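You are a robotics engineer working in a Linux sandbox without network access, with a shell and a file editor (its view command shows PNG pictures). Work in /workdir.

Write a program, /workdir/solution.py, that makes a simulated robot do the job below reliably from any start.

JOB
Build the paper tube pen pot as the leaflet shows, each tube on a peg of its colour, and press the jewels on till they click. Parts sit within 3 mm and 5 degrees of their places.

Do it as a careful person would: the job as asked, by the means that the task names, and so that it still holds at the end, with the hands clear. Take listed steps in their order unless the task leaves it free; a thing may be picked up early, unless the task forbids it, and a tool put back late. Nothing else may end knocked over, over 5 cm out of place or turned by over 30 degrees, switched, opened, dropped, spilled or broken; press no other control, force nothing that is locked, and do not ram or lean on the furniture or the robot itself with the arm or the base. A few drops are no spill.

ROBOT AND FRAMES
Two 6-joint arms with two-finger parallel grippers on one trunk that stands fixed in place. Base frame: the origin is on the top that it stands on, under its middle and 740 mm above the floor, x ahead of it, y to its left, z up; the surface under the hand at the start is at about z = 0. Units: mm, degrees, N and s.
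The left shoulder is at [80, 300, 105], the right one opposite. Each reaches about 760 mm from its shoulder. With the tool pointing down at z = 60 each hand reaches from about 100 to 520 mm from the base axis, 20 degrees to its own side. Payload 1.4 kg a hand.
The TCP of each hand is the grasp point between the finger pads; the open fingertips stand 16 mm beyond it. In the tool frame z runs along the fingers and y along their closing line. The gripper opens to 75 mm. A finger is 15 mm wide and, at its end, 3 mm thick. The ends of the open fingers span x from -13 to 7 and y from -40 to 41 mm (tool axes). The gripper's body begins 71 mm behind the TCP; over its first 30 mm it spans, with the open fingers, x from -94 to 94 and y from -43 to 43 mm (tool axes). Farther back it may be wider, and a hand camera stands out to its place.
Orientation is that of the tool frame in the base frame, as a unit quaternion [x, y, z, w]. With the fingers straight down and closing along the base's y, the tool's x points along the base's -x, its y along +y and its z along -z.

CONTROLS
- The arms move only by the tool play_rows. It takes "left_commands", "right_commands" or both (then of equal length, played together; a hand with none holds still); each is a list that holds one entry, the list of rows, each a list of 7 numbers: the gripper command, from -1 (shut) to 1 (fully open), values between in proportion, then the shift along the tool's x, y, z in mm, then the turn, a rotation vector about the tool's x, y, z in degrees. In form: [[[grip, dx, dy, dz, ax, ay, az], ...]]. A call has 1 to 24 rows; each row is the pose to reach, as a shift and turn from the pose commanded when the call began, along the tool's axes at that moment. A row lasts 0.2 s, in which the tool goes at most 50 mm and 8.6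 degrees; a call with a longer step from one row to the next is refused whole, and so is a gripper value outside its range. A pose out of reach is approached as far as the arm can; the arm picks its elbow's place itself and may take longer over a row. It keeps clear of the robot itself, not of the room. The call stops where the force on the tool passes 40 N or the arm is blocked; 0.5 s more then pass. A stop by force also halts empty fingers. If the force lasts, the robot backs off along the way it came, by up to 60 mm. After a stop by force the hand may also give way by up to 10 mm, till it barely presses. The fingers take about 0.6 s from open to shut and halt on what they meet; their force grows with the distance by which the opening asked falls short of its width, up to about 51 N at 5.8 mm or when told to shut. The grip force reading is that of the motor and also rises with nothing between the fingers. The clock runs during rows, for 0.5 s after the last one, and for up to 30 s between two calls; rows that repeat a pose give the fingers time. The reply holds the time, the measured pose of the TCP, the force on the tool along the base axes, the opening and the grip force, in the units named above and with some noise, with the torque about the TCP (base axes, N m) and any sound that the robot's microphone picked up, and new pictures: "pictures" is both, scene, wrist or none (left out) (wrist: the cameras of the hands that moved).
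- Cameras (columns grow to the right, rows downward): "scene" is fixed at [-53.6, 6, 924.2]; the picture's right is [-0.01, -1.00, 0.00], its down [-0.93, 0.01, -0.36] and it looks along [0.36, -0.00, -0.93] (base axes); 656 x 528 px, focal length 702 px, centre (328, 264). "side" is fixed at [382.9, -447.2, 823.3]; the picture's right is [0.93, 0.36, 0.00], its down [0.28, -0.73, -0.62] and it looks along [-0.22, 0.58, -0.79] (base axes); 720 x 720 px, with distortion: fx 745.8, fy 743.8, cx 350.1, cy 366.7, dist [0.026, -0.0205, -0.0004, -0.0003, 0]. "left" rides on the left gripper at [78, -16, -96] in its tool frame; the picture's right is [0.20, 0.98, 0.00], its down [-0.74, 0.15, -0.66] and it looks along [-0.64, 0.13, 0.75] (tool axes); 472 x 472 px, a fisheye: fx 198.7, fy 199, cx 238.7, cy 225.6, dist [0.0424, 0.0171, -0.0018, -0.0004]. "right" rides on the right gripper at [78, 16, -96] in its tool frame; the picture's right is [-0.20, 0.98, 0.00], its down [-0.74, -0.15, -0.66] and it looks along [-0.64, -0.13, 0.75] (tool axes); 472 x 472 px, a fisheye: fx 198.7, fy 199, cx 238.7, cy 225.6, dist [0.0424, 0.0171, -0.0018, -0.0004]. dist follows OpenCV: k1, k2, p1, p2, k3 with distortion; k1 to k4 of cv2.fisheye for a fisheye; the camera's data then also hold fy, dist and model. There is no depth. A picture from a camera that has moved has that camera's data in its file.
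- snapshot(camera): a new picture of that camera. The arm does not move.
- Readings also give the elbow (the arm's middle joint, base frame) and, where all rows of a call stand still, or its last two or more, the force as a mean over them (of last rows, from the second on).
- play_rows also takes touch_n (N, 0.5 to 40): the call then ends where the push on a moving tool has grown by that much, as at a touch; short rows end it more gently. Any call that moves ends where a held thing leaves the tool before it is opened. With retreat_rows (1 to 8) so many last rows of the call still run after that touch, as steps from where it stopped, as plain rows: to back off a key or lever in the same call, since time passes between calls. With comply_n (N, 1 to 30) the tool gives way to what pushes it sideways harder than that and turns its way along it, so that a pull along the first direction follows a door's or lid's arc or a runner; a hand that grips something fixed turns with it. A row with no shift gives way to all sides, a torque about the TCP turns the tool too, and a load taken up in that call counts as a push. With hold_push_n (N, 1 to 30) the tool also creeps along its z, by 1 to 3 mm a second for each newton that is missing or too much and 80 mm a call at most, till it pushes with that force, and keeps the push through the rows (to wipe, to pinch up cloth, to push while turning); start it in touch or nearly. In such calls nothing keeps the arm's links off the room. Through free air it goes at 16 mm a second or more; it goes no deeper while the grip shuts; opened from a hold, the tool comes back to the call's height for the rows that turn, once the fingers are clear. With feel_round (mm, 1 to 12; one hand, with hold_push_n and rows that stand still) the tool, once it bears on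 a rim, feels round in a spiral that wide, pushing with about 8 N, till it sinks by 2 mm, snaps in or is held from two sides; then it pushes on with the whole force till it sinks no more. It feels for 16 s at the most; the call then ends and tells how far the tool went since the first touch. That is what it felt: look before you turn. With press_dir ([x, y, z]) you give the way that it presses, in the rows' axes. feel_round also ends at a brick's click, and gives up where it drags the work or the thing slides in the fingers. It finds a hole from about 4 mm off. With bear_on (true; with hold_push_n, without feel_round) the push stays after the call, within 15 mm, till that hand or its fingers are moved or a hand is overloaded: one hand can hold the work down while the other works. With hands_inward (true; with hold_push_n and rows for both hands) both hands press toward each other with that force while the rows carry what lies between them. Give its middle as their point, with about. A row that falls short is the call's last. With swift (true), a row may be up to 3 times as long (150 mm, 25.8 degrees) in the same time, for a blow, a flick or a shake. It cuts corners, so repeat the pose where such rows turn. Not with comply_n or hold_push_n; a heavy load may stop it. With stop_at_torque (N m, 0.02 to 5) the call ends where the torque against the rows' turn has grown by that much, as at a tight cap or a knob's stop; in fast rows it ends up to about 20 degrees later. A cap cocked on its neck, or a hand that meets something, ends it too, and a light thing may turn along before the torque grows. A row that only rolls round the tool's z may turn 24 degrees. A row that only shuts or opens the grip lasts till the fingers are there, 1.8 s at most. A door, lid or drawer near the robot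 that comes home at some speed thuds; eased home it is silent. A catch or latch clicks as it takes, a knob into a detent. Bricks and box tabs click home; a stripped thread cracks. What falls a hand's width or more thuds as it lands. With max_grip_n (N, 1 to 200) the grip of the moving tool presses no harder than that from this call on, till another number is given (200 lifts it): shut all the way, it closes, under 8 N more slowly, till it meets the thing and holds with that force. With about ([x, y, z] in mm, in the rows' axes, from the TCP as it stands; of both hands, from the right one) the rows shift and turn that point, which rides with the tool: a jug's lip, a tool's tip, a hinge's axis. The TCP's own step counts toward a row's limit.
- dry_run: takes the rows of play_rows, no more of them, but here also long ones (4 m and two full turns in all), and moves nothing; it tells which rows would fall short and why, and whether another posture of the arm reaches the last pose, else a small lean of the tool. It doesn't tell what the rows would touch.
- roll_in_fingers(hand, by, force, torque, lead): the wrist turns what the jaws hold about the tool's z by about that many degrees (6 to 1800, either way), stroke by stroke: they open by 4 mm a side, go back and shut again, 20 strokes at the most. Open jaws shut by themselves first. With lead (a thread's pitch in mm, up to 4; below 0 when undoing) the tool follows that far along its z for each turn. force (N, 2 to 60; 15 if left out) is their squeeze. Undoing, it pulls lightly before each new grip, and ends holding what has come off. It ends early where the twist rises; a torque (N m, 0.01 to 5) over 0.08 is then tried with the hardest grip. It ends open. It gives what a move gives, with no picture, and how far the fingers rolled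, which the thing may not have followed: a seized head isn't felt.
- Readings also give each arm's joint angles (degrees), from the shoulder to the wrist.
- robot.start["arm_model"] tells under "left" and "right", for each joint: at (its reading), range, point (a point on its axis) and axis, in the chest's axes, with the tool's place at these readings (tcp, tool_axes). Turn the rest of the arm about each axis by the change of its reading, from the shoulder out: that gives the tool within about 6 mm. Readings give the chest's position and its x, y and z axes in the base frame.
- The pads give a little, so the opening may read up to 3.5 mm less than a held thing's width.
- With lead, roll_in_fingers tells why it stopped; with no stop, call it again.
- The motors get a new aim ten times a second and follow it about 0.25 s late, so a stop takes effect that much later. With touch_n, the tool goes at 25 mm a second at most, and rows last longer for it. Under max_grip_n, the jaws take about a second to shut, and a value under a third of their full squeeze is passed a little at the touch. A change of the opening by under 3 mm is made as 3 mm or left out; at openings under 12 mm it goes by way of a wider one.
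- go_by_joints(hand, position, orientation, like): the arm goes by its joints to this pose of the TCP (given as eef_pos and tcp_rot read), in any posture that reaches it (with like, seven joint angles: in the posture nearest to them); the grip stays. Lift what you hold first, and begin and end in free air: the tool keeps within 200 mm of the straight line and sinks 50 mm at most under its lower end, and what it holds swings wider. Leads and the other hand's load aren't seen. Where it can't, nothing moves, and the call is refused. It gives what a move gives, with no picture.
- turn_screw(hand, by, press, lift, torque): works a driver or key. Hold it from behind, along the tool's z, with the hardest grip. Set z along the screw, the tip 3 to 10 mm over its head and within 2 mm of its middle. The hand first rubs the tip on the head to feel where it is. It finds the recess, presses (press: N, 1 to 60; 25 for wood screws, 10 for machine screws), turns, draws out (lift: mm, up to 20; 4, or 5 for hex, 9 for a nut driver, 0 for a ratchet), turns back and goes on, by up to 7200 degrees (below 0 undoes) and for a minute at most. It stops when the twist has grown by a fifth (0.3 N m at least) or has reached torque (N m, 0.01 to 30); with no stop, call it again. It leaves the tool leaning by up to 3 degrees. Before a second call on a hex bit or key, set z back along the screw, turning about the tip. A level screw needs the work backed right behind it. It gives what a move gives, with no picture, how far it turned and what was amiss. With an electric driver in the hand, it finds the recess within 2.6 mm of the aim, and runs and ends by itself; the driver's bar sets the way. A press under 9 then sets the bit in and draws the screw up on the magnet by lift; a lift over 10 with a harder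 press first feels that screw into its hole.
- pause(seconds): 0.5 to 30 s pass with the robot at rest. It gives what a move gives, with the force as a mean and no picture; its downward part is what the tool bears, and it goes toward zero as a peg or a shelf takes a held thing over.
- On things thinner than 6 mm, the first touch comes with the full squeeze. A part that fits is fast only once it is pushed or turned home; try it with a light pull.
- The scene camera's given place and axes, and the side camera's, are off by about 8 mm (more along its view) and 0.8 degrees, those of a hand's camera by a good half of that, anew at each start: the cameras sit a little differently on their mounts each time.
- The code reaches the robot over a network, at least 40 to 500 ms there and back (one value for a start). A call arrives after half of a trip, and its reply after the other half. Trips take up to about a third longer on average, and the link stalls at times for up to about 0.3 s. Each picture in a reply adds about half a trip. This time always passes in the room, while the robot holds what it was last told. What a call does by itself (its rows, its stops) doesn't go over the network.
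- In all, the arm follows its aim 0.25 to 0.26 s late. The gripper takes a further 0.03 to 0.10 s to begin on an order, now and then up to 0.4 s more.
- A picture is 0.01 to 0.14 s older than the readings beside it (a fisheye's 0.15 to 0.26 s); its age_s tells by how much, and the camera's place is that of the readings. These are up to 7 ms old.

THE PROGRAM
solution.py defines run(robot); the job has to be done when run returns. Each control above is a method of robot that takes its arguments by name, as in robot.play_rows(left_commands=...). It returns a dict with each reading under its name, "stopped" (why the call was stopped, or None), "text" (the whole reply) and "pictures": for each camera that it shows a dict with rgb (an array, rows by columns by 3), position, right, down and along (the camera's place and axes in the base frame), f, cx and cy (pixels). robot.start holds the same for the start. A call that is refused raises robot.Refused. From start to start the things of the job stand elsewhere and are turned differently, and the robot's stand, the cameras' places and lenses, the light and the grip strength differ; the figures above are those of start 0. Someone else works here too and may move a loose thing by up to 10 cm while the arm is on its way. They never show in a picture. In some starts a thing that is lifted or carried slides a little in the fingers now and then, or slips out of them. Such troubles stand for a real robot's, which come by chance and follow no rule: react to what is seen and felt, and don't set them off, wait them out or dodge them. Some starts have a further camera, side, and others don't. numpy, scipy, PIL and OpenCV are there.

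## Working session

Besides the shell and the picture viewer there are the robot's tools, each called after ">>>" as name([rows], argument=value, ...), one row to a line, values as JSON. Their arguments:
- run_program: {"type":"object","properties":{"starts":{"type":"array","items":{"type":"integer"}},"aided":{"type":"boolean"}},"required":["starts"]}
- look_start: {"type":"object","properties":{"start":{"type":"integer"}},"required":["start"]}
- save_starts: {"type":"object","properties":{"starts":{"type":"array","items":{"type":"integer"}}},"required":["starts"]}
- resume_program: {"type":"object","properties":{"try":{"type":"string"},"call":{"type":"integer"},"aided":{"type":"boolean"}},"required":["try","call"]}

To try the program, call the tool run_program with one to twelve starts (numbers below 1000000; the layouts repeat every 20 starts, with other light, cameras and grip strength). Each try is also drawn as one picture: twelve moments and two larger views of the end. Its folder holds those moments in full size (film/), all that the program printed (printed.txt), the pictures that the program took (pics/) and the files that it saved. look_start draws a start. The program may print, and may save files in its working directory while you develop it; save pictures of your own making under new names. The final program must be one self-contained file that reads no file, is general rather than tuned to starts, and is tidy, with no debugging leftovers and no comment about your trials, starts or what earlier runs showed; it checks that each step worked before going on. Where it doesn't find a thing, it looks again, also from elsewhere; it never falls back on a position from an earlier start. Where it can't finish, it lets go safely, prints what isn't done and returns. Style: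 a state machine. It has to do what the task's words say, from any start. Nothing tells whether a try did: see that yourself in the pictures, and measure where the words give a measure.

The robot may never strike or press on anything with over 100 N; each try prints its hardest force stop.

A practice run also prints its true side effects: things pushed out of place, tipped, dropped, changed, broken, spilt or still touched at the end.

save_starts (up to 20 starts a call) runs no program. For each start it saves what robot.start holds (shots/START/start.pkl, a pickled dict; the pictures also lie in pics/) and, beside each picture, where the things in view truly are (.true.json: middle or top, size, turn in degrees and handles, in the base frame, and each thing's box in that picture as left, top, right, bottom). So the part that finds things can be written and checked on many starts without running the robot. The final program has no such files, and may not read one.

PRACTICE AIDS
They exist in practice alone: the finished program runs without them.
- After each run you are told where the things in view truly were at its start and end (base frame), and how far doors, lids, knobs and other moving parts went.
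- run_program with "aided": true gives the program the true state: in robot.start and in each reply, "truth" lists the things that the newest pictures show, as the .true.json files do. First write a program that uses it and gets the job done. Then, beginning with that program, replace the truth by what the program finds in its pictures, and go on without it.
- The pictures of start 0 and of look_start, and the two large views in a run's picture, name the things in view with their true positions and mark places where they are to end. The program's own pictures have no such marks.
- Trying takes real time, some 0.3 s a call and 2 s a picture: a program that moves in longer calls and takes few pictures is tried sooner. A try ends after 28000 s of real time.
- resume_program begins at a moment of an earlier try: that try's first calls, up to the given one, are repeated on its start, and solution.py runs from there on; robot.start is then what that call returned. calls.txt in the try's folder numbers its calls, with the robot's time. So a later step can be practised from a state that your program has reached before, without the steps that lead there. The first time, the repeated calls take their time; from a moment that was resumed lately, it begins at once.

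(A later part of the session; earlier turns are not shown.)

```bash
cd /workdir && cat p5_see.py p6_job.py
```

```text
# ---------------------------------------------------------------- finding the parts

def redness(c):
    return np.clip((c[..., 0] - np.maximum(c[..., 1], 0.85 * c[..., 2]) * 1.45) / (0.25 * c[..., 0] + 8), 0, 1) * np.clip(
        (c[..., 2] + 4) / (c[..., 1] + 4) * 4 - 2.4, 0, 1)


def goldness(c):
    return np.clip((np.minimum(c[..., 0] * 1.2, c[..., 1]) - c[..., 2] * 1.55) / (0.2 * c[..., 1] + 6), 0, 1)


def purpleness(c):
    return np.clip((np.minimum(c[..., 0], c[..., 2] / 1.25) - c[..., 1] * 1.02) / (0.1 * c[..., 1] + 6), 0, 1)


def colour_name(samples):
    gold, purple = goldness(samples).mean(), purpleness(samples).mean()
    return "black" if max(gold, purple) < 0.25 else "gold" if gold > purple else "purple"


def hidden(view, points, posts=()):
    """Which points lie out of the picture, behind the camera's own hand or behind a post."""
    out = ~view.shows(view.project(points))
    way = points - view.eye
    far = length(way)[:, None]
    if view.tool is not None:
        reach = np.minimum(np.arange(70.0, 175.0, 2.5), far - 1.5)
        x, y, z = np.moveaxis(apply(inverse(view.tool), view.eye + reach[..., None] * (way / far)[:, None]), -1, 0)
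        back, thick = finger_at(z)
        across = np.abs(y) - view.opening / 2
        out |= ((z < 17) & (x > back - 1) & (x < FINGER_FRONT + 1)
                & (((across > 0) & (across < thick + 1.5)) | ((z < -52) & (np.abs(y) < 70)))).any(1)
    if len(posts):
        reach = np.minimum(np.arange(3.0, 200.0, 2.5), far)
        out |= (post_gaps(points[:, None] - reach[..., None] * (way / far)[:, None], posts) < 0.4).any(1)
    return out


def contour(part, place, view, posts):
    """The part's outline that the view shows: own points, and their normals in the picture."""
    lines = part.outline(apply(inverse(place), view.eye))
    lines = lines[~hidden(view, apply(place, lines[:, 0]), posts)]
    here, on = (view.project(apply(place, lines[:, 0] + k * lines[:, 1])) for k in (0, 0.1))
    return lines[:, 0], unit(on - here)[:, ::-1] * [1, -1]


def crispness(part, view, pixels, normals, wide=1.0):
    """How clearly the picture shows an edge (or a light ridge) across these pixels, from 0 to 1."""
    if part.ridge:
        a, b, mid = (sample(view.logs, pixels + s * normals).mean(-1) for s in (2.5, -2.5, 0))
        return np.clip((mid - np.maximum(a, b)) / 0.6, 0, 1)
    a, b, c, d = (sample(view.logs, pixels + s * wide * n) for n in (normals, normals[:, ::-1] * [1, -1]) for s in (1, -1))
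    return np.clip((length(a - b) - 0.7 * length(c - d)) / 0.3, 0, 1)


def rate(part, view, posts=()):
    """How well the part's outline, within a pixel or two, lies on the picture."""
    return fit(part, [view], np.array([0.7, 0.7, 0.7, 0, 0, 0]), posts=posts)[1]


def fit(part, views, spread, pivot=None, search=None, posts=()):
    """Lay the part's outline on the pictures; returns its pose and how well it lies, from 0 to 1.

    It may shift and turn by about spread (mm, degrees) along the axes of pivot; search lists such nudges to begin from.
    """
    pivot = part.pose if pivot is None else pivot
    own = inverse(pivot) @ part.pose

    def placed(x):
        return pivot @ nudged(np.eye(4), x) @ own

    x = np.zeros(6)
    if search is not None:
        rating, count = 0.0, 0
        for view in views:
            points, normals = contour(part, part.pose, view, posts)
            if len(points):
                rating += crispness(part, view, view.project(apply(placed(search), points)), normals, 1.3).sum(1)
                count += len(points)
        x = search[np.argmax(rating / max(count, 1) - 0.03 * length(search / (np.abs(search).max(0) + 1e-6)))]
    first, spread = x, np.maximum(spread, 1e-3)
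    steps = np.arange(-4, 4.1, 0.5)
    for width in (2.0, 1.5, 1.0, 0.8, 0.8):
        info, pull, shown = np.diag(spread ** -2.0), (first - x) / spread ** 2, []
        tries = placed(x + np.vstack([np.zeros(6), np.eye(6) * 0.01]))
        for view in views:
            points, normals = contour(part, tries[0], view, posts)
            if not len(points):
                continue
            pixels = view.project(apply(tries, points))
            slopes = ((pixels[1:] - pixels[0]) * normals).sum(-1).T / 0.01
            profile = sample(view.smooth, pixels[0][:, None] + steps[:, None] * normals[:, None])
            if part.ridge:
                signal = np.maximum(profile.mean(-1) - np.median(profile.mean(-1), 1)[:, None], 0)[:, 1:-1]
            else:
                signal = length(profile[:, 2:] - profile[:, :-2])
            peaks = (signal[:, 1:-1] >= signal[:, 2:]) & (signal[:, 1:-1] > signal[:, :-2])
            merit = peaks * np.sqrt(signal[:, 1:-1]) * np.exp(-(steps[2:-2] / width) ** 2 / 4)
            k, rows = merit.argmax(1) + 1, np.arange(len(points))
            before, peak, after = (signal[rows, k + i] for i in (-1, 0, 1))
            miss = steps[k + 1] + 0.25 * (after - before) / np.maximum(2 * peak - before - after, 1e-3)
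            strength = np.clip(peak / (0.15 * profile.mean((1, 2)) + 6) - 0.25, 0, 1) * (merit.max(1) > 0)
            weight = strength / (1 + (miss / (0.7 * width)) ** 2) ** 2 * (1.0 if view.sure else 0.1)
            info, pull = info + slopes.T * weight @ slopes, pull + slopes.T @ (weight * miss)
            shown.append(crispness(part, view, pixels[0], normals))
        if not shown:
            return part.pose, 0.0
        x = x + np.linalg.solve(info, pull)
    shown = np.concatenate(shown)
    return placed(x), shown.sum() / max(len(shown), 20)


class Hold:
    """How a part sits in the fingers, and how crisp each point of its outline looked there."""

    USUAL = np.array([4, 4, 5, 10, 10, 10.0])

    def __init__(self, part, view, posts):
        self.part, self.pose = part, inverse(view.tool) @ part.pose
        self.points, self.normals = contour(part, part.pose, view, ())
        points = apply(part.pose, self.points)
        self.crisp = np.where(hidden(view, points, posts), 0.7, crispness(part, view, view.project(points), self.normals, 1.3))

    def slide(self, view, posts):
        """The part's pose that explains the picture best, and by how much it beats the known one."""
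        part, pads = self.part, view.tool @ PADS
        places = pads @ nudged(np.eye(4), part.slides) @ inverse(PADS) @ self.pose
        seen = ~hidden(view, apply(view.tool @ self.pose, self.points), posts)
        pixels, normals, crisp = view.project(apply(places, self.points[seen])), self.normals[seen], self.crisp[seen]
        telling = np.minimum((pixels * normals).sum(-1).std(0), 3)
        size = length(part.slides / self.USUAL)
        rating = np.minimum(crispness(part, view, pixels, normals, 1.3), crisp) @ telling / max(telling @ crisp, 30) - size / 20
        return places[rating.argmax()], rating.max() - rating[size < 0.45].max()


class Level:
    """Pictures laid on a level plane over the mat, a mm to the pixel."""

    CORNER = np.array([MAT_U[0] - 20, MAT_V[0] - 20])
    SIZE = (int(LEAFLET_U - CORNER[0]), int(-2 * CORNER[1]))

    def __init__(self, views, z):
        self.z = z
        points = grid(*(c + np.arange(0, n + 3, 4) for c, n in zip(self.CORNER, self.SIZE)), [z])
        shape = (len(np.arange(0, self.SIZE[0] + 3, 4)), -1)
        fine = np.stack(np.meshgrid(*(np.arange(n) / 4 for n in self.SIZE), indexing="ij")[::-1], -1)
        self.images, self.weights = [], []
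        for view in views:
            pixels = sample(np.float32(view.project(points).reshape(*shape, 2)), fine)
            steep = (view.eye[2] - z) / length(points - view.eye)
            sharp = np.clip(view.focal[0] * steep / length(points - view.eye) - 0.3, 0, 1)
            self.images.append(sample(view.smooth, pixels))
            self.weights.append(sample(np.float32(sharp.reshape(shape)), fine) * view.shows(pixels)
                                * (sample(view.hand_mask(), pixels) == 0))

    @staticmethod
    def round(image, radius, count):
        """The image shifted to each of count points on a circle."""
        return np.array([cv2.warpAffine(image, np.float32([[1, 0, -v], [0, 1, -u]]), image.shape[1::-1],
                                        borderMode=cv2.BORDER_REPLICATE) for u, v, _ in circle(radius, 0, count)])

    def peaks(self, ratings, least, apart, weights=None):
        """The places where the pictures' mean rating peaks, the best first."""
        weights = np.array(self.weights if weights is None else weights)
        rating = np.float32((np.array(ratings) * weights).sum(0) / (weights.sum(0) + 0.1))
        found = []
        while rating.max() > least and len(found) < 30:
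            at = np.unravel_index(rating.argmax(), rating.shape)
            found.append((np.r_[self.CORNER + at, self.z], rating.max()))
            cv2.circle(rating, (int(at[1]), int(at[0])), apart, 0, -1)
        return found


def spot_tubes(views, top=MAT_Z + TUBE_LEN):
    """Where upright tubes may be: light rings round dark bores."""
    level, ratings = Level(views, top), []
    for image in level.images:
        light = np.log(image.max(2) + 8)
        rise = level.round(light, (TUBE_R + TUBE_BORE) / 2, 16) - level.round(light, TUBE_BORE - 2.5, 16)
        ratings.append(np.maximum(np.sort(np.clip(rise / 0.4, -1, 1), 0)[1:10].mean(0), 0))
    return level.peaks(ratings, 0.2, 16)


def spot_rims(views, top=MAT_Z + RIM_HIGH):
    """Where the rim may be: an even ring that stands out from what lies in and round it."""
    level, ratings, weights = Level(views, top), [], []
    for image, weight in zip(level.images, level.weights):
        logs, seen = np.log(cv2.GaussianBlur(image, (0, 0), 1) + 12), level.round(weight, 40, 16)
        edges = [length(level.round(logs, r + 2, 16) - level.round(logs, r - 2, 16)) for r in (RIM_HOLE, RIM_R + 2.5)]
        plate = level.round(np.float32(~is_mat_blue(image)), 34, 16) * level.round(np.float32(~is_mat_blue(image)), 47, 16)
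        ratings.append((np.clip(np.minimum(*edges) / 0.3, 0, 1) * plate * seen).sum(0) / (seen.sum(0) + 1e-3))
        weights.append(seen.mean(0) * ((seen > 0).mean(0) > 0.5))
    return level.peaks(ratings, 0.45, 40, weights)


def spot_jewels(views, foot=MAT_Z):
    """Where jewels may be: small red spots with no red round them."""
    level, ratings = Level(views, foot + 12), []
    for image in level.images:
        red = cv2.GaussianBlur(np.float32(redness(image)), (0, 0), 3)
        ratings.append(red - np.sort(level.round(red, 17, 12), 0)[-3])
    return level.peaks(ratings, 0.15, 15)


def spot_dividers(views):
    """Where the upright divider may be: gold at every height, also above the tubes."""
    levels = [Level(views, MAT_Z + CARD_LEN - k) for k in (6, 20, 45, 70)]
    gold = np.array([[goldness(image) for image in level.images] for level in levels]).min(0)
    weights = np.array([level.weights for level in levels]).min(0) > 0
    return levels[0].peaks([cv2.GaussianBlur(np.float32(g), (0, 0), 2) for g in gold], 0.3, 30, weights)


def refit(part, views, reach, posts=()):
    """Fit a part that stands on its own, within reach of where it is thought to be; returns how well it lies."""
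    shifts = span(reach, max(1.0, reach / 8))
    search = np.unique(nudges(x=shifts, y=shifts, rz=span(4, 2)) * part.free, axis=0)
    part.pose, quality = fit(part, views, 2 * part.free, search=search, posts=posts)
    return quality


def seen_colour(views, points, normals, posts=()):
    """The colour of a surface, from the pictures that face it."""
    samples = [view.colours(points[~hidden(view, points, posts) & ((unit(view.eye - points) * normals).sum(1) > 0.3)])
               for view in views]
    samples = np.vstack(samples)
    return colour_name(samples) if len(samples) > 5 else None


def tube_colour(tube, views, posts=()):
    sides = circle(1, 0, 16)
    points = np.vstack([circle((TUBE_R + TUBE_BORE) / 2, TUBE_LEN, 16)] + [TUBE_R * sides + z * UP for z in (84, 76)])
    normals = np.vstack([np.tile(UP, (16, 1)), sides, sides])
    return seen_colour(views, apply(tube.pose, points), normals @ tube.pose[:3, :3].T, posts)


def find_base(views):
    """The base with its pegs' colours, its slot along its own y; None if it isn't seen."""
    base = Base(pose([0, 0, MAT_Z]))
    quality = refit(base, views, 6)
    cap = np.vstack([circle(2, 0, 6), circle(4.5, -3, 12)]) + (PEG_Z - BASE_Z) * UP
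    normals = unit(np.vstack([np.tile(UP, (6, 1)), circle(1, 0.5, 12)]))
    base.peg_colours = [seen_colour(views, peg + cap, normals) for peg in base.pegs()]
    if base.peg_colours[0] == base.peg_colours[-1] == "gold":
        base.pose, base.peg_colours = base.pose @ spun(90.0), base.peg_colours[3:] + base.peg_colours[:3]
    return base if quality > 0.08 and all(base.peg_colours.count(c) == 4 for c in COLOURS) else None


def find_tubes(views, posts):
    """The tubes that stand beside the base, the clearest first; posts() tells what may hide them."""
    for spot, _ in spot_tubes(views):
        tube = Tube(pose(spot - TUBE_LEN * UP))
        if np.abs(spot[:2]).max() > BASE_HALF and refit(tube, views, 2, posts()) > 0.66:
            tube.colour = tube_colour(tube, views, posts())
            if tube.colour:
                yield tube


def find_rims(views, posts):
    for spot, _ in spot_rims(views):
        rim = Rim(pose(spot - RIM_HIGH * UP))
        if np.abs(spot[:2]).max() > BASE_HALF + 30 and refit(rim, views, 4, posts()) > 0.55:
            turn_to_studs(rim, views)
            yield rim


def find_dividers(views, posts):
    for spot, _ in spot_dividers(views):
        card = Divider(pose([*spot[:2], MAT_Z]))
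        tries = []
        for angle in np.arange(0, 180, 15.0):
            card.pose = pose([*spot[:2], MAT_Z]) @ spun(angle)
            tries.append(fit(card, views, np.array([2, 2, 0, 0, 0, 3]), search=nudges(x=span(12, 2), y=span(26, 2)),
                             posts=posts()))
        card.pose, quality = max(tries, key=lambda t: t[1])
        if quality > 0.55:
            yield card


def find_jewels(views, posts):
    for spot, _ in spot_jewels(views):
        jewel = Jewel(pose([*spot[:2], MAT_Z]))
        if refit(jewel, views, 4, posts()) > 0.4:
            yield jewel


def turn_to_studs(rim, views, most=45.0, free=(0, 1, 2, 3), posts=()):
    """Turn the rim's pose about its axis so that its free studs lie on those in the pictures, if these show any."""
    angles = span(most, 0.25)
    studs = circle(STUD_RING, RIM_HIGH + 2, 4, 45)[list(free)]
    patch = np.vstack([[0, 0, 0], circle(1.2, 0, 6), circle(2.4, 0, 8)])
    rating, count = np.zeros(len(angles)), np.zeros(len(angles))
    for view in views:
        places = apply(rim.pose @ spun(angles), studs)
        seen = ~hidden(view, places.reshape(-1, 3), posts).reshape(places.shape[:2])
        on, by = (view.colours(places[:, :, None] + k @ rim.pose[:3, :3].T) for k in (patch, circle(7, -2, 8)))
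        yellow = [np.log((c[..., 0] + c[..., 1] + 20) / (2 * c[..., 2] + 20)) for c in (on, by)]
        rating += (np.clip(yellow[0].mean(-1) - np.median(yellow[1], -1), -0.2, 1) * seen).sum(1)
        count += seen.sum(1)
    rating /= np.maximum(count, 1) + 0.5
    near = np.abs(angles - angles[rating.argmax()]) < 6
    weight = np.maximum(rating - 0.5 * rating.max(), 0) * near + 1e-9
    if rating.max() > 0.12:
        rim.pose = rim.pose @ spun(angles @ weight / weight.sum())
    return rating.max()


# ---------------------------------------------------------------- the job

class Cell:
    """The two arms and what is known of the kit."""

    def __init__(self, robot):
        self.robot, self.arms, self.fixed = robot, [], {}
        self.base, self.parts, self.fixtures = None, [], []
        self.chance = np.random.default_rng(0)

    def other(self, arm):
        return self.arms[arm is self.arms[0]]

    def some(self, kind):
        return [part for part in self.parts if isinstance(part, kind)]

    def posts(self, skip=()):
        if self.base is None:
            return [post([u, -200], [u, 200], 60, MAT_Z + CARD_LEN) for u in (-10, 100)]
        return self.fixtures + [p for part in [self.base] + self.parts if part not in skip for p in part.posts()]

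    def space(self, arm, opening=None, skip=(), load=None):
        return Space(arm, self.other(arm), self.posts(skip), arm.opening if opening is None else opening, load)

    def snapshot(self, camera):
        return View(self.robot.snapshot(camera=camera)["pictures"][camera])

    def overview(self):
        """New pictures of those fixed cameras that are near enough to tell the parts."""
        views = []
        for camera, place in self.fixed.items():
            if length(place[:3, 3]) < 1450:
                view = self.snapshot(camera).at(place)
                found = GridMarks(view).best(view.eye[None], view.pose[None, :3, :3], least=0.4)
                views.append(view if found is None else view.at(found[0]))
        return views

    def travel(self, arm, goal, space=None, margin=8.0, **options):
        why = arm.go((space or self.space(arm)).route(goal, margin), slack=15.0, **options)
        if why:
            raise Trouble(f"the {arm.name} arm was stopped on its way: {why}")

    def visit(self, arm, tools, costs, margin, **options):
        """Go to the best of these poses that a free way leads to; returns whether there was one."""
        space = self.space(arm)
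        for k in np.argsort(costs)[:16:3]:
            if np.isfinite(costs[k]):
                try:
                    route = space.route(tools[k], margin)
                except Trouble:
                    continue
                why = arm.go(route, slack=25.0, **options)
                if why:
                    raise Trouble(f"the {arm.name} arm was stopped on its way: {why}")
                return True
        return False

    def peer(self, arm, spot, margin=12.0, shun=(), **options):
        """Take the hand's camera over spot, on another side than in the views to shun; returns whether it got there."""
        picks = grid([0, -40, 40], [0, -40, 40], np.arange(0, 360, 20), [12, 22, 34])
        tools = pose(np.c_[picks[:, :2] + spot[:2], np.full(len(picks), 200)], tool_axes(picks[:, 2], picks[:, 3]))
        costs = self.space(arm).cost(tools, margin + 5) + length(picks[:, :2]) / 40 + picks[:, 3] / 30
        for view in shun:
            costs += 8 * np.exp(-(length((tools @ arm.mount)[:, :2, 3] - view.eye[:2]) / 90) ** 2)
        return self.visit(arm, tools, costs, margin, **options)

    def park(self, arm):
        """Take the arm as far from the work as it can go."""
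        space = self.space(arm)
        picks = grid(arm.ahead + arm.side * np.arange(-120, 46, 15), [210, 250, 290], [215, 260], [0], [-20, -32], [0])
        tools = space.tools_at(picks)
        costs = space.cost(tools, 15.0) / 10 - length(tools[:, :2, 3] - [30, 0]) / 50 + picks[:, 1] / 60
        if not (costs[length(tools[:, :3, 3] - arm.tool[:3, 3]) < 30] < costs.min() + 0.3).any():
            self.visit(arm, tools, costs, 12.0, look=False)

    def look_over(self, arm, vary=0.0):
        """Look over the arm's half of the mat; returns the pictures."""
        spots = np.array([[140, 140], [0, 170], [20, 30], [150, 20]]) * [1, arm.side] + self.chance.uniform(-vary, vary, (4, 2))
        return [arm.picture() for spot in spots if self.peer(arm, spot, 20.0, opening=75)]

    def calibrate(self, arm, vary):
        views = self.look_over(arm, vary)
        if not views or not arm.calibrate(views):
            raise Trouble(f"the {arm.name} camera doesn't see its fingers")
        for view in views:
            arm.see(view)
        return [arm.see(view) for view in views]
```

```bash
cd /workdir && sed -n 1,300p p7_states.py
```

```text
class Plan:
    """Which arm takes a part how, where the part goes, and how it sits in the fingers.

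    A tight plan only gets the part out of a narrow place and sets it down where there is room.
    """

    def __init__(self, cost, arm, part, grip, tight=False):
        self.cost, self.arm, self.part, self.grip, self.tight = cost, arm, part, grip, tight
        self.opening = part.narrow if tight else part.opening
        self.home, self.seat, self.turn = part.pose, None, 0.0
        self.hold = self.held = None
        self.slid, self.tries = False, 0

    def over(self, height):
        """The tool's pose this far up the way out from the grip."""
        tool = self.part.pose @ self.grip
        return shifted(tool, height * (way_out(tool) if self.tight else UP))


def way_out(tools):
    """The steepest way up along the pads' faces."""
    return unit(UP - tools[..., 2:3, 1] * tools[..., :3, 1])


def line_cost(space, tools, heights, margin=2.5):
    """The cost of going the way out from each tool pose."""
    flat = tools.reshape(-1, 4, 4)
    total = np.zeros(len(flat))
    for height in sorted(heights, reverse=True):
        live = np.isfinite(total)
        if live.any():
            cost = space.cost(shifted(flat[live], height * way_out(flat[live])), 8.0 if height == max(heights) else margin)
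            total[live] = np.maximum(total[live], cost)
    return total.reshape(tools.shape[:-2])


def sight_cost(space, tools, spots):
    """A cost for tool poses from which something stands before these spots."""
    spots, eyes = spots[..., None, :], (tools @ space.arm.mount)[..., None, :3, 3]
    sight = spots + np.linspace(0.1, 0.6, 11)[:, None] * (eyes - spots)
    return np.clip(2 - post_gaps(sight, space.posts).min(-1) / 4, 0, 3)


class Handling(Cell):
    """The moves and looks that the states are made of."""

    def __init__(self, robot):
        super().__init__(robot)
        self.plan, self.filled, self.shunned = None, {}, []

    def steps_left(self):
        """The leaflet's steps that aren't done: each its kind of part, the colour and the free seats."""
        steps = [(Tube, c, [i for i in range(12) if self.base.peg_colours[i] == c]) for c in COLOURS]
        steps += [(Rim, None, [0]), (Divider, None, [0]), (Jewel, None, range(4))]
        steps = [(kind, colour, [i for i in seats if (kind, i) not in self.filled]) for kind, colour, seats in steps]
        return [step for step in steps if step[2]]

    def free_seats(self):
        return self.steps_left()[0][2]

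    def seat_pose(self, kind, seat):
        if kind is Tube:
            return pose(self.base.pegs()[seat])
        if kind is Jewel:
            return pose(self.filled[Rim, 0].studs()[seat])
        return shifted(self.base.pose, (BASE_Z - MAT_Z + (kind is Rim) * (TUBE_LEN - RIM_COLLAR)) * UP)

    def target(self):
        """Where the held part is to go: to its seat, or with none, back to where it stood."""
        plan = self.plan
        return (plan.home if plan.seat is None else self.seat_pose(type(plan.part), plan.seat)) @ spun(plan.turn)

    def height(self):
        return self.plan.part.spot[2] - self.target()[2, 3]

    def tool_for(self, height, aside=0.0):
        """The tool's pose that holds the part at this height over its target, and this far outside it."""
        target = self.target()
        outward = unit((target[:3, 3] - self.base.spot) * [1, 1, 0])
        return shifted(target, height * UP + aside * outward) @ inverse(self.plan.held)

    def identify(self, views):
        """Bring the list of loose parts up to date with these pictures."""
        self.parts = [part for part in self.parts if part.placed or refit(part, views, 2, self.posts([part])) > 0.66]
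        for kind, find, count in ((Tube, find_tubes, 12), (Divider, find_dividers, 1), (Rim, find_rims, 1),
                                  (Jewel, find_jewels, 4)):
            for part in find(views, self.posts) if len(self.some(kind)) < count else ():
                if len(self.some(kind)) < count and all(length((part.spot - p.spot)[:2]) > 15 for p in self.some(kind)):
                    self.parts.append(part)

    # -- planning

    def dislike(self, tools):
        """A cost for tool poses like those with which this step has failed."""
        eyes = apply(tools, [[80, 0, -100]])[..., 0, :]
        return sum(3 * np.exp(-(length(eyes - apply(t, [80, 0, -100])) / 45) ** 2) for t in self.shunned)

    def put_costs(self, arm, parts, seats, ways):
        """For each seat, the cost of setting a part down on it with each of these tool poses (the part's frame)."""
        kind = type(parts[0])
        space = self.space(arm, kind.width + 13, parts + self.some(Rim) * (kind is Jewel))
        places = np.array([self.seat_pose(kind, seat) for seat in seats]).reshape(-1, *[1] * (ways.ndim - 2), 4, 4)
        tools = places @ ways
        costs = line_cost(space, tools, kind.drop) + self.dislike(tools)
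        return costs + sight_cost(space, tools, places[..., :3, 3]) if kind is Jewel else costs

    def take_costs(self, arm, part, ways, opening, margin=2.5):
        """The cost of taking a part with each of these tool poses (the part's frame)."""
        space, tools = self.space(arm, opening, [part]), part.pose @ ways
        costs = line_cost(space, tools, part.lift, margin) + self.dislike(tools)
        return costs + sight_cost(space, tools, part.spot + 6 * UP) if isinstance(part, Jewel) else costs

    def weigh(self, arm, parts, seats):
        """The best way for this arm to bring one of the parts to one of the seats."""
        kind = type(parts[0])
        ways = spun(kind.turns)[:, None] @ kind.grips
        bias = np.abs(np.degrees(np.arccos(-kind.grips[:, 2, 2])) - kind.pitch[0]) / kind.pitch[1]
        takes = np.array([self.take_costs(arm, part, ways, kind.opening) for part in parts])
        total = takes.min((0, 1)) + self.put_costs(arm, parts, seats, ways).min((0, 1)) + bias
        g = total.argmin()
        p, t = np.unravel_index(takes[..., g].argmin(), takes.shape[:2])
        return Plan(total[g], arm, parts[p], ways[t, g])

    def weigh_tight(self, arm, jewel):
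        """The way with the most room for this arm to get a jewel out of a narrow place."""
        ways = (spun(np.arange(0, 360, 7.5))[:, None] @ Jewel.leaning).reshape(-1, 4, 4)
        for margin in (3.5, 2.0, 0.7, -1.0):
            costs = self.take_costs(arm, jewel, ways, Jewel.narrow, margin) + 4 * ways[:, 2, 2] - 2 * margin
            if np.isfinite(costs.min()):
                break
        return Plan(costs.min(), arm, jewel, ways[costs.argmin()], tight=True)

    def roomy_spots(self, part):
        """Poses on the mat with room all round."""
        spots = grid(np.arange(30, 190, 30), span(180, 30), [MAT_Z])
        room = np.minimum(post_gaps(spots, self.posts([part])), length(spots[:, :2]) - 85)
        return pose(spots[room >= min(40, np.sort(room)[-6])])

    # -- looking

    def resight(self, part, views):
        """Make sure that a loose part still stands where it stood, and refine its place."""
        posts = self.posts([part])
        if min(refit(part, views, 4, posts), rate(part, views[-1], posts)) < 0.45:
            raise Trouble(f"the {part.name} isn't where it was")
        if isinstance(part, Rim):
            turn_to_studs(part, views, 10)

    def holds(self):
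        plan = self.plan
        return plan.arm.grip < 0 and abs(plan.arm.opening + 1 - plan.part.width) < min(3.5, plan.part.width / 2)

    def watch(self, view, clear=True):
        """Find how the part sits in the fingers now; only clear of the pot does a picture tell a slide for sure."""
        plan = self.plan
        part, posts = plan.part, self.posts([plan.part])
        if not self.holds():
            raise Trouble(f"the {part.name} left the fingers")
        part.pose = view.tool @ plan.hold.pose
        other, gain = plan.hold.slide(view, posts)
        slid = gain > 0.06 and (clear or isinstance(part, Rim))
        if gain > 0.16 and not slid:
            raise Trouble(f"the {part.name} seems to have slid in the fingers")
        part.pose = other if slid else part.pose
        found = fit(part, [view], part.play * (1 + slid), view.tool @ PADS, posts=posts)[0]
        if length(apply(found, part.balls[:, :3]) - apply(part.pose, part.balls[:, :3])).max() > 0.5:
            part.pose = found
        if isinstance(part, Rim):
            turn_to_studs(part, [view], 15)
        if slid:
            plan.hold, plan.slid = Hold(part, view, posts), True
        plan.held = inverse(view.tool) @ part.pose

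    def follow_rim(self, view):
        """Find the rim on the pot, and by its bare studs how it is turned."""
        plan, rim = self.plan, self.filled[Rim, 0]
        rim.pose = shifted(rim.pose, (self.seat_pose(Rim, 0)[2, 3] - rim.spot[2]) * UP)
        if refit(rim, [view], 3, [p for part in self.some(Divider) + self.some(Jewel) for p in part.posts()]) < 0.4:
            raise Trouble("the rim isn't seen on the pot")
        bare = [i for i in self.free_seats() if i != plan.seat or self.height() > 13]
        if bare:
            turn_to_studs(rim, [view], 10, bare, [p for part in self.filled.values() if part is not rim for p in part.posts()])

    def look(self, view):
        self.watch(view, clear=False)
        if isinstance(self.plan.part, Jewel) and self.plan.seat is not None:
            self.follow_rim(view)

    def find_placed(self, views):
        """Fit the part that was let go; returns how well its outline lies and whether it is in its place."""
        part = self.plan.part
        part.pose = self.target()
        part.pose, quality = fit(part, views, np.array([0.7, 0.7, 3, 0.5, 0.5, 0.5]), search=part.misfits,
                                 posts=self.posts([part]))
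        if isinstance(part, Rim):
            turn_to_studs(part, views, 15)
        miss = gap(self.target(), part.pose)
        return quality, isinstance(part, Jewel) or (length(miss[:2]) < 2.6 and miss[2] < 3 and length(miss[3:]) < 3.5)

    # -- moving

    def settle(self, arm, goal, within=0.8, **options):
        """Move to goal(view), looking anew after each move, till the tool is there."""
        target = goal(None)
        for _ in range(5):
            why = arm.go([target], **options)
            if why:
                raise Trouble(f"the {arm.name} hand was stopped: {why}")
            target = goal(arm.see())
            miss = gap(arm.tool, target)
            if length(miss[:3] * [1, 1, 0.6]) < within and length(miss[3:]) < 0.8:
                break

    def bring(self, height, aside=0.0):
        """Carry the part through free air to this height over its target."""
        plan = self.plan
        load = np.c_[apply(plan.held, plan.part.balls[:, :3]), plan.part.balls[:, 3]]
        self.travel(plan.arm, self.tool_for(height, aside), self.space(plan.arm, None, [plan.part], load))
        view = plan.arm.see()
        self.watch(view)
        return view

    def hover(self, height, aside=0.0, within=0.8, offset=(0, 0, 0)):
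        def goal(view):
            if view:
                self.look(view)
            return shifted(self.tool_for(height, aside), offset)

        self.settle(self.plan.arm, goal, within, speed=15, touch_n=8)

    def sink(self, height, touch=6.0, speed=4.0, offset=(0, 0, 0)):
        """Lower the part to this height over its target; returns the height at which it has stopped."""
        arm = self.plan.arm
        arm.go([shifted(self.tool_for(height), offset)], speed=speed, touch_n=touch)
        self.look(arm.see())
        return self.height()

    def press(self, arm):
        """Press straight down, harder by steps till a click is heard, and ease off."""
        give, pressed = arm.chain.give(arm.read), 0
        while not arm.clicked and pressed < 42 and arm.reading("contact_force")[2] < 29:
            step = 6 if pressed else 12
            if arm.play([nudged(arm.read, step * give)], speed=3, rest=3, look=False, slack=30):
                pressed = 0
                break
            pressed += step
        arm.play([nudged(arm.read, -pressed * give)], speed=5, slack=30)
        self.look(arm.see())

    def let_go(self):
        plan = self.plan
        plan.arm.play([], opening=plan.part.width + 13, rest=3, look=False)
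        plan.hold = plan.held = None
        plan.arm.go([shifted(plan.arm.tool, 20 * UP), shifted(plan.arm.tool, 45 * UP)], speed=12)

    @staticmethod
    def rise(arm):
        """Take the hand up, clear of the parts if its reach allows."""
        tools = shifted(arm.tool, np.arange(10.0, 150, 10)[:, None] * way_out(arm.tool))
        reach = np.cumprod(arm.posture(tools)[0] > 1).astype(bool) & (tools[:, 2, 3] < 260)
        if reach.any():
            arm.go(tools[reach][-1:], speed=20)


class Job(Handling):
    """The state machine: each state is a method that returns the next one, or raises Trouble."""

    PATIENCE = 9

    def __init__(self, robot):
        super().__init__(robot)
        self.failures, self.trouble = 0, None

    def work(self, state):
        while state:
            try:
                state = state()
            except (Trouble, self.robot.Refused, np.linalg.LinAlgError) as trouble:
                self.failures += 1
                if self.failures <= self.PATIENCE:
                    self.trouble, state = trouble, self.recover
                else:
                    state = {1: self.give_up, 2: self.finish}.get(self.failures - self.PATIENCE, self.report)

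    def begin(self):
        """Find the mat with the fixed cameras."""
        found = {c: find_mat(self.snapshot(c)) for c in ("scene", "side") if c in self.robot.start["pictures"]}
        found = {camera: poses for camera, poses in found.items() if poses}
        if not found:
            raise Trouble("the mat isn't seen")
        mats = [mat for mat, _ in found.values()]
        apart = gap(mats[0], mats[-1])
        mat = nudged(mats[0], apart / 2 * (length(apart) < 35))
        self.arms = [Arm(self.robot, name, mat) for name in ("left", "right")]
        self.fixed = dict([(camera, eye) for camera, (_, eye) in found.items()][:1])
        return self.survey

    def survey(self):
```

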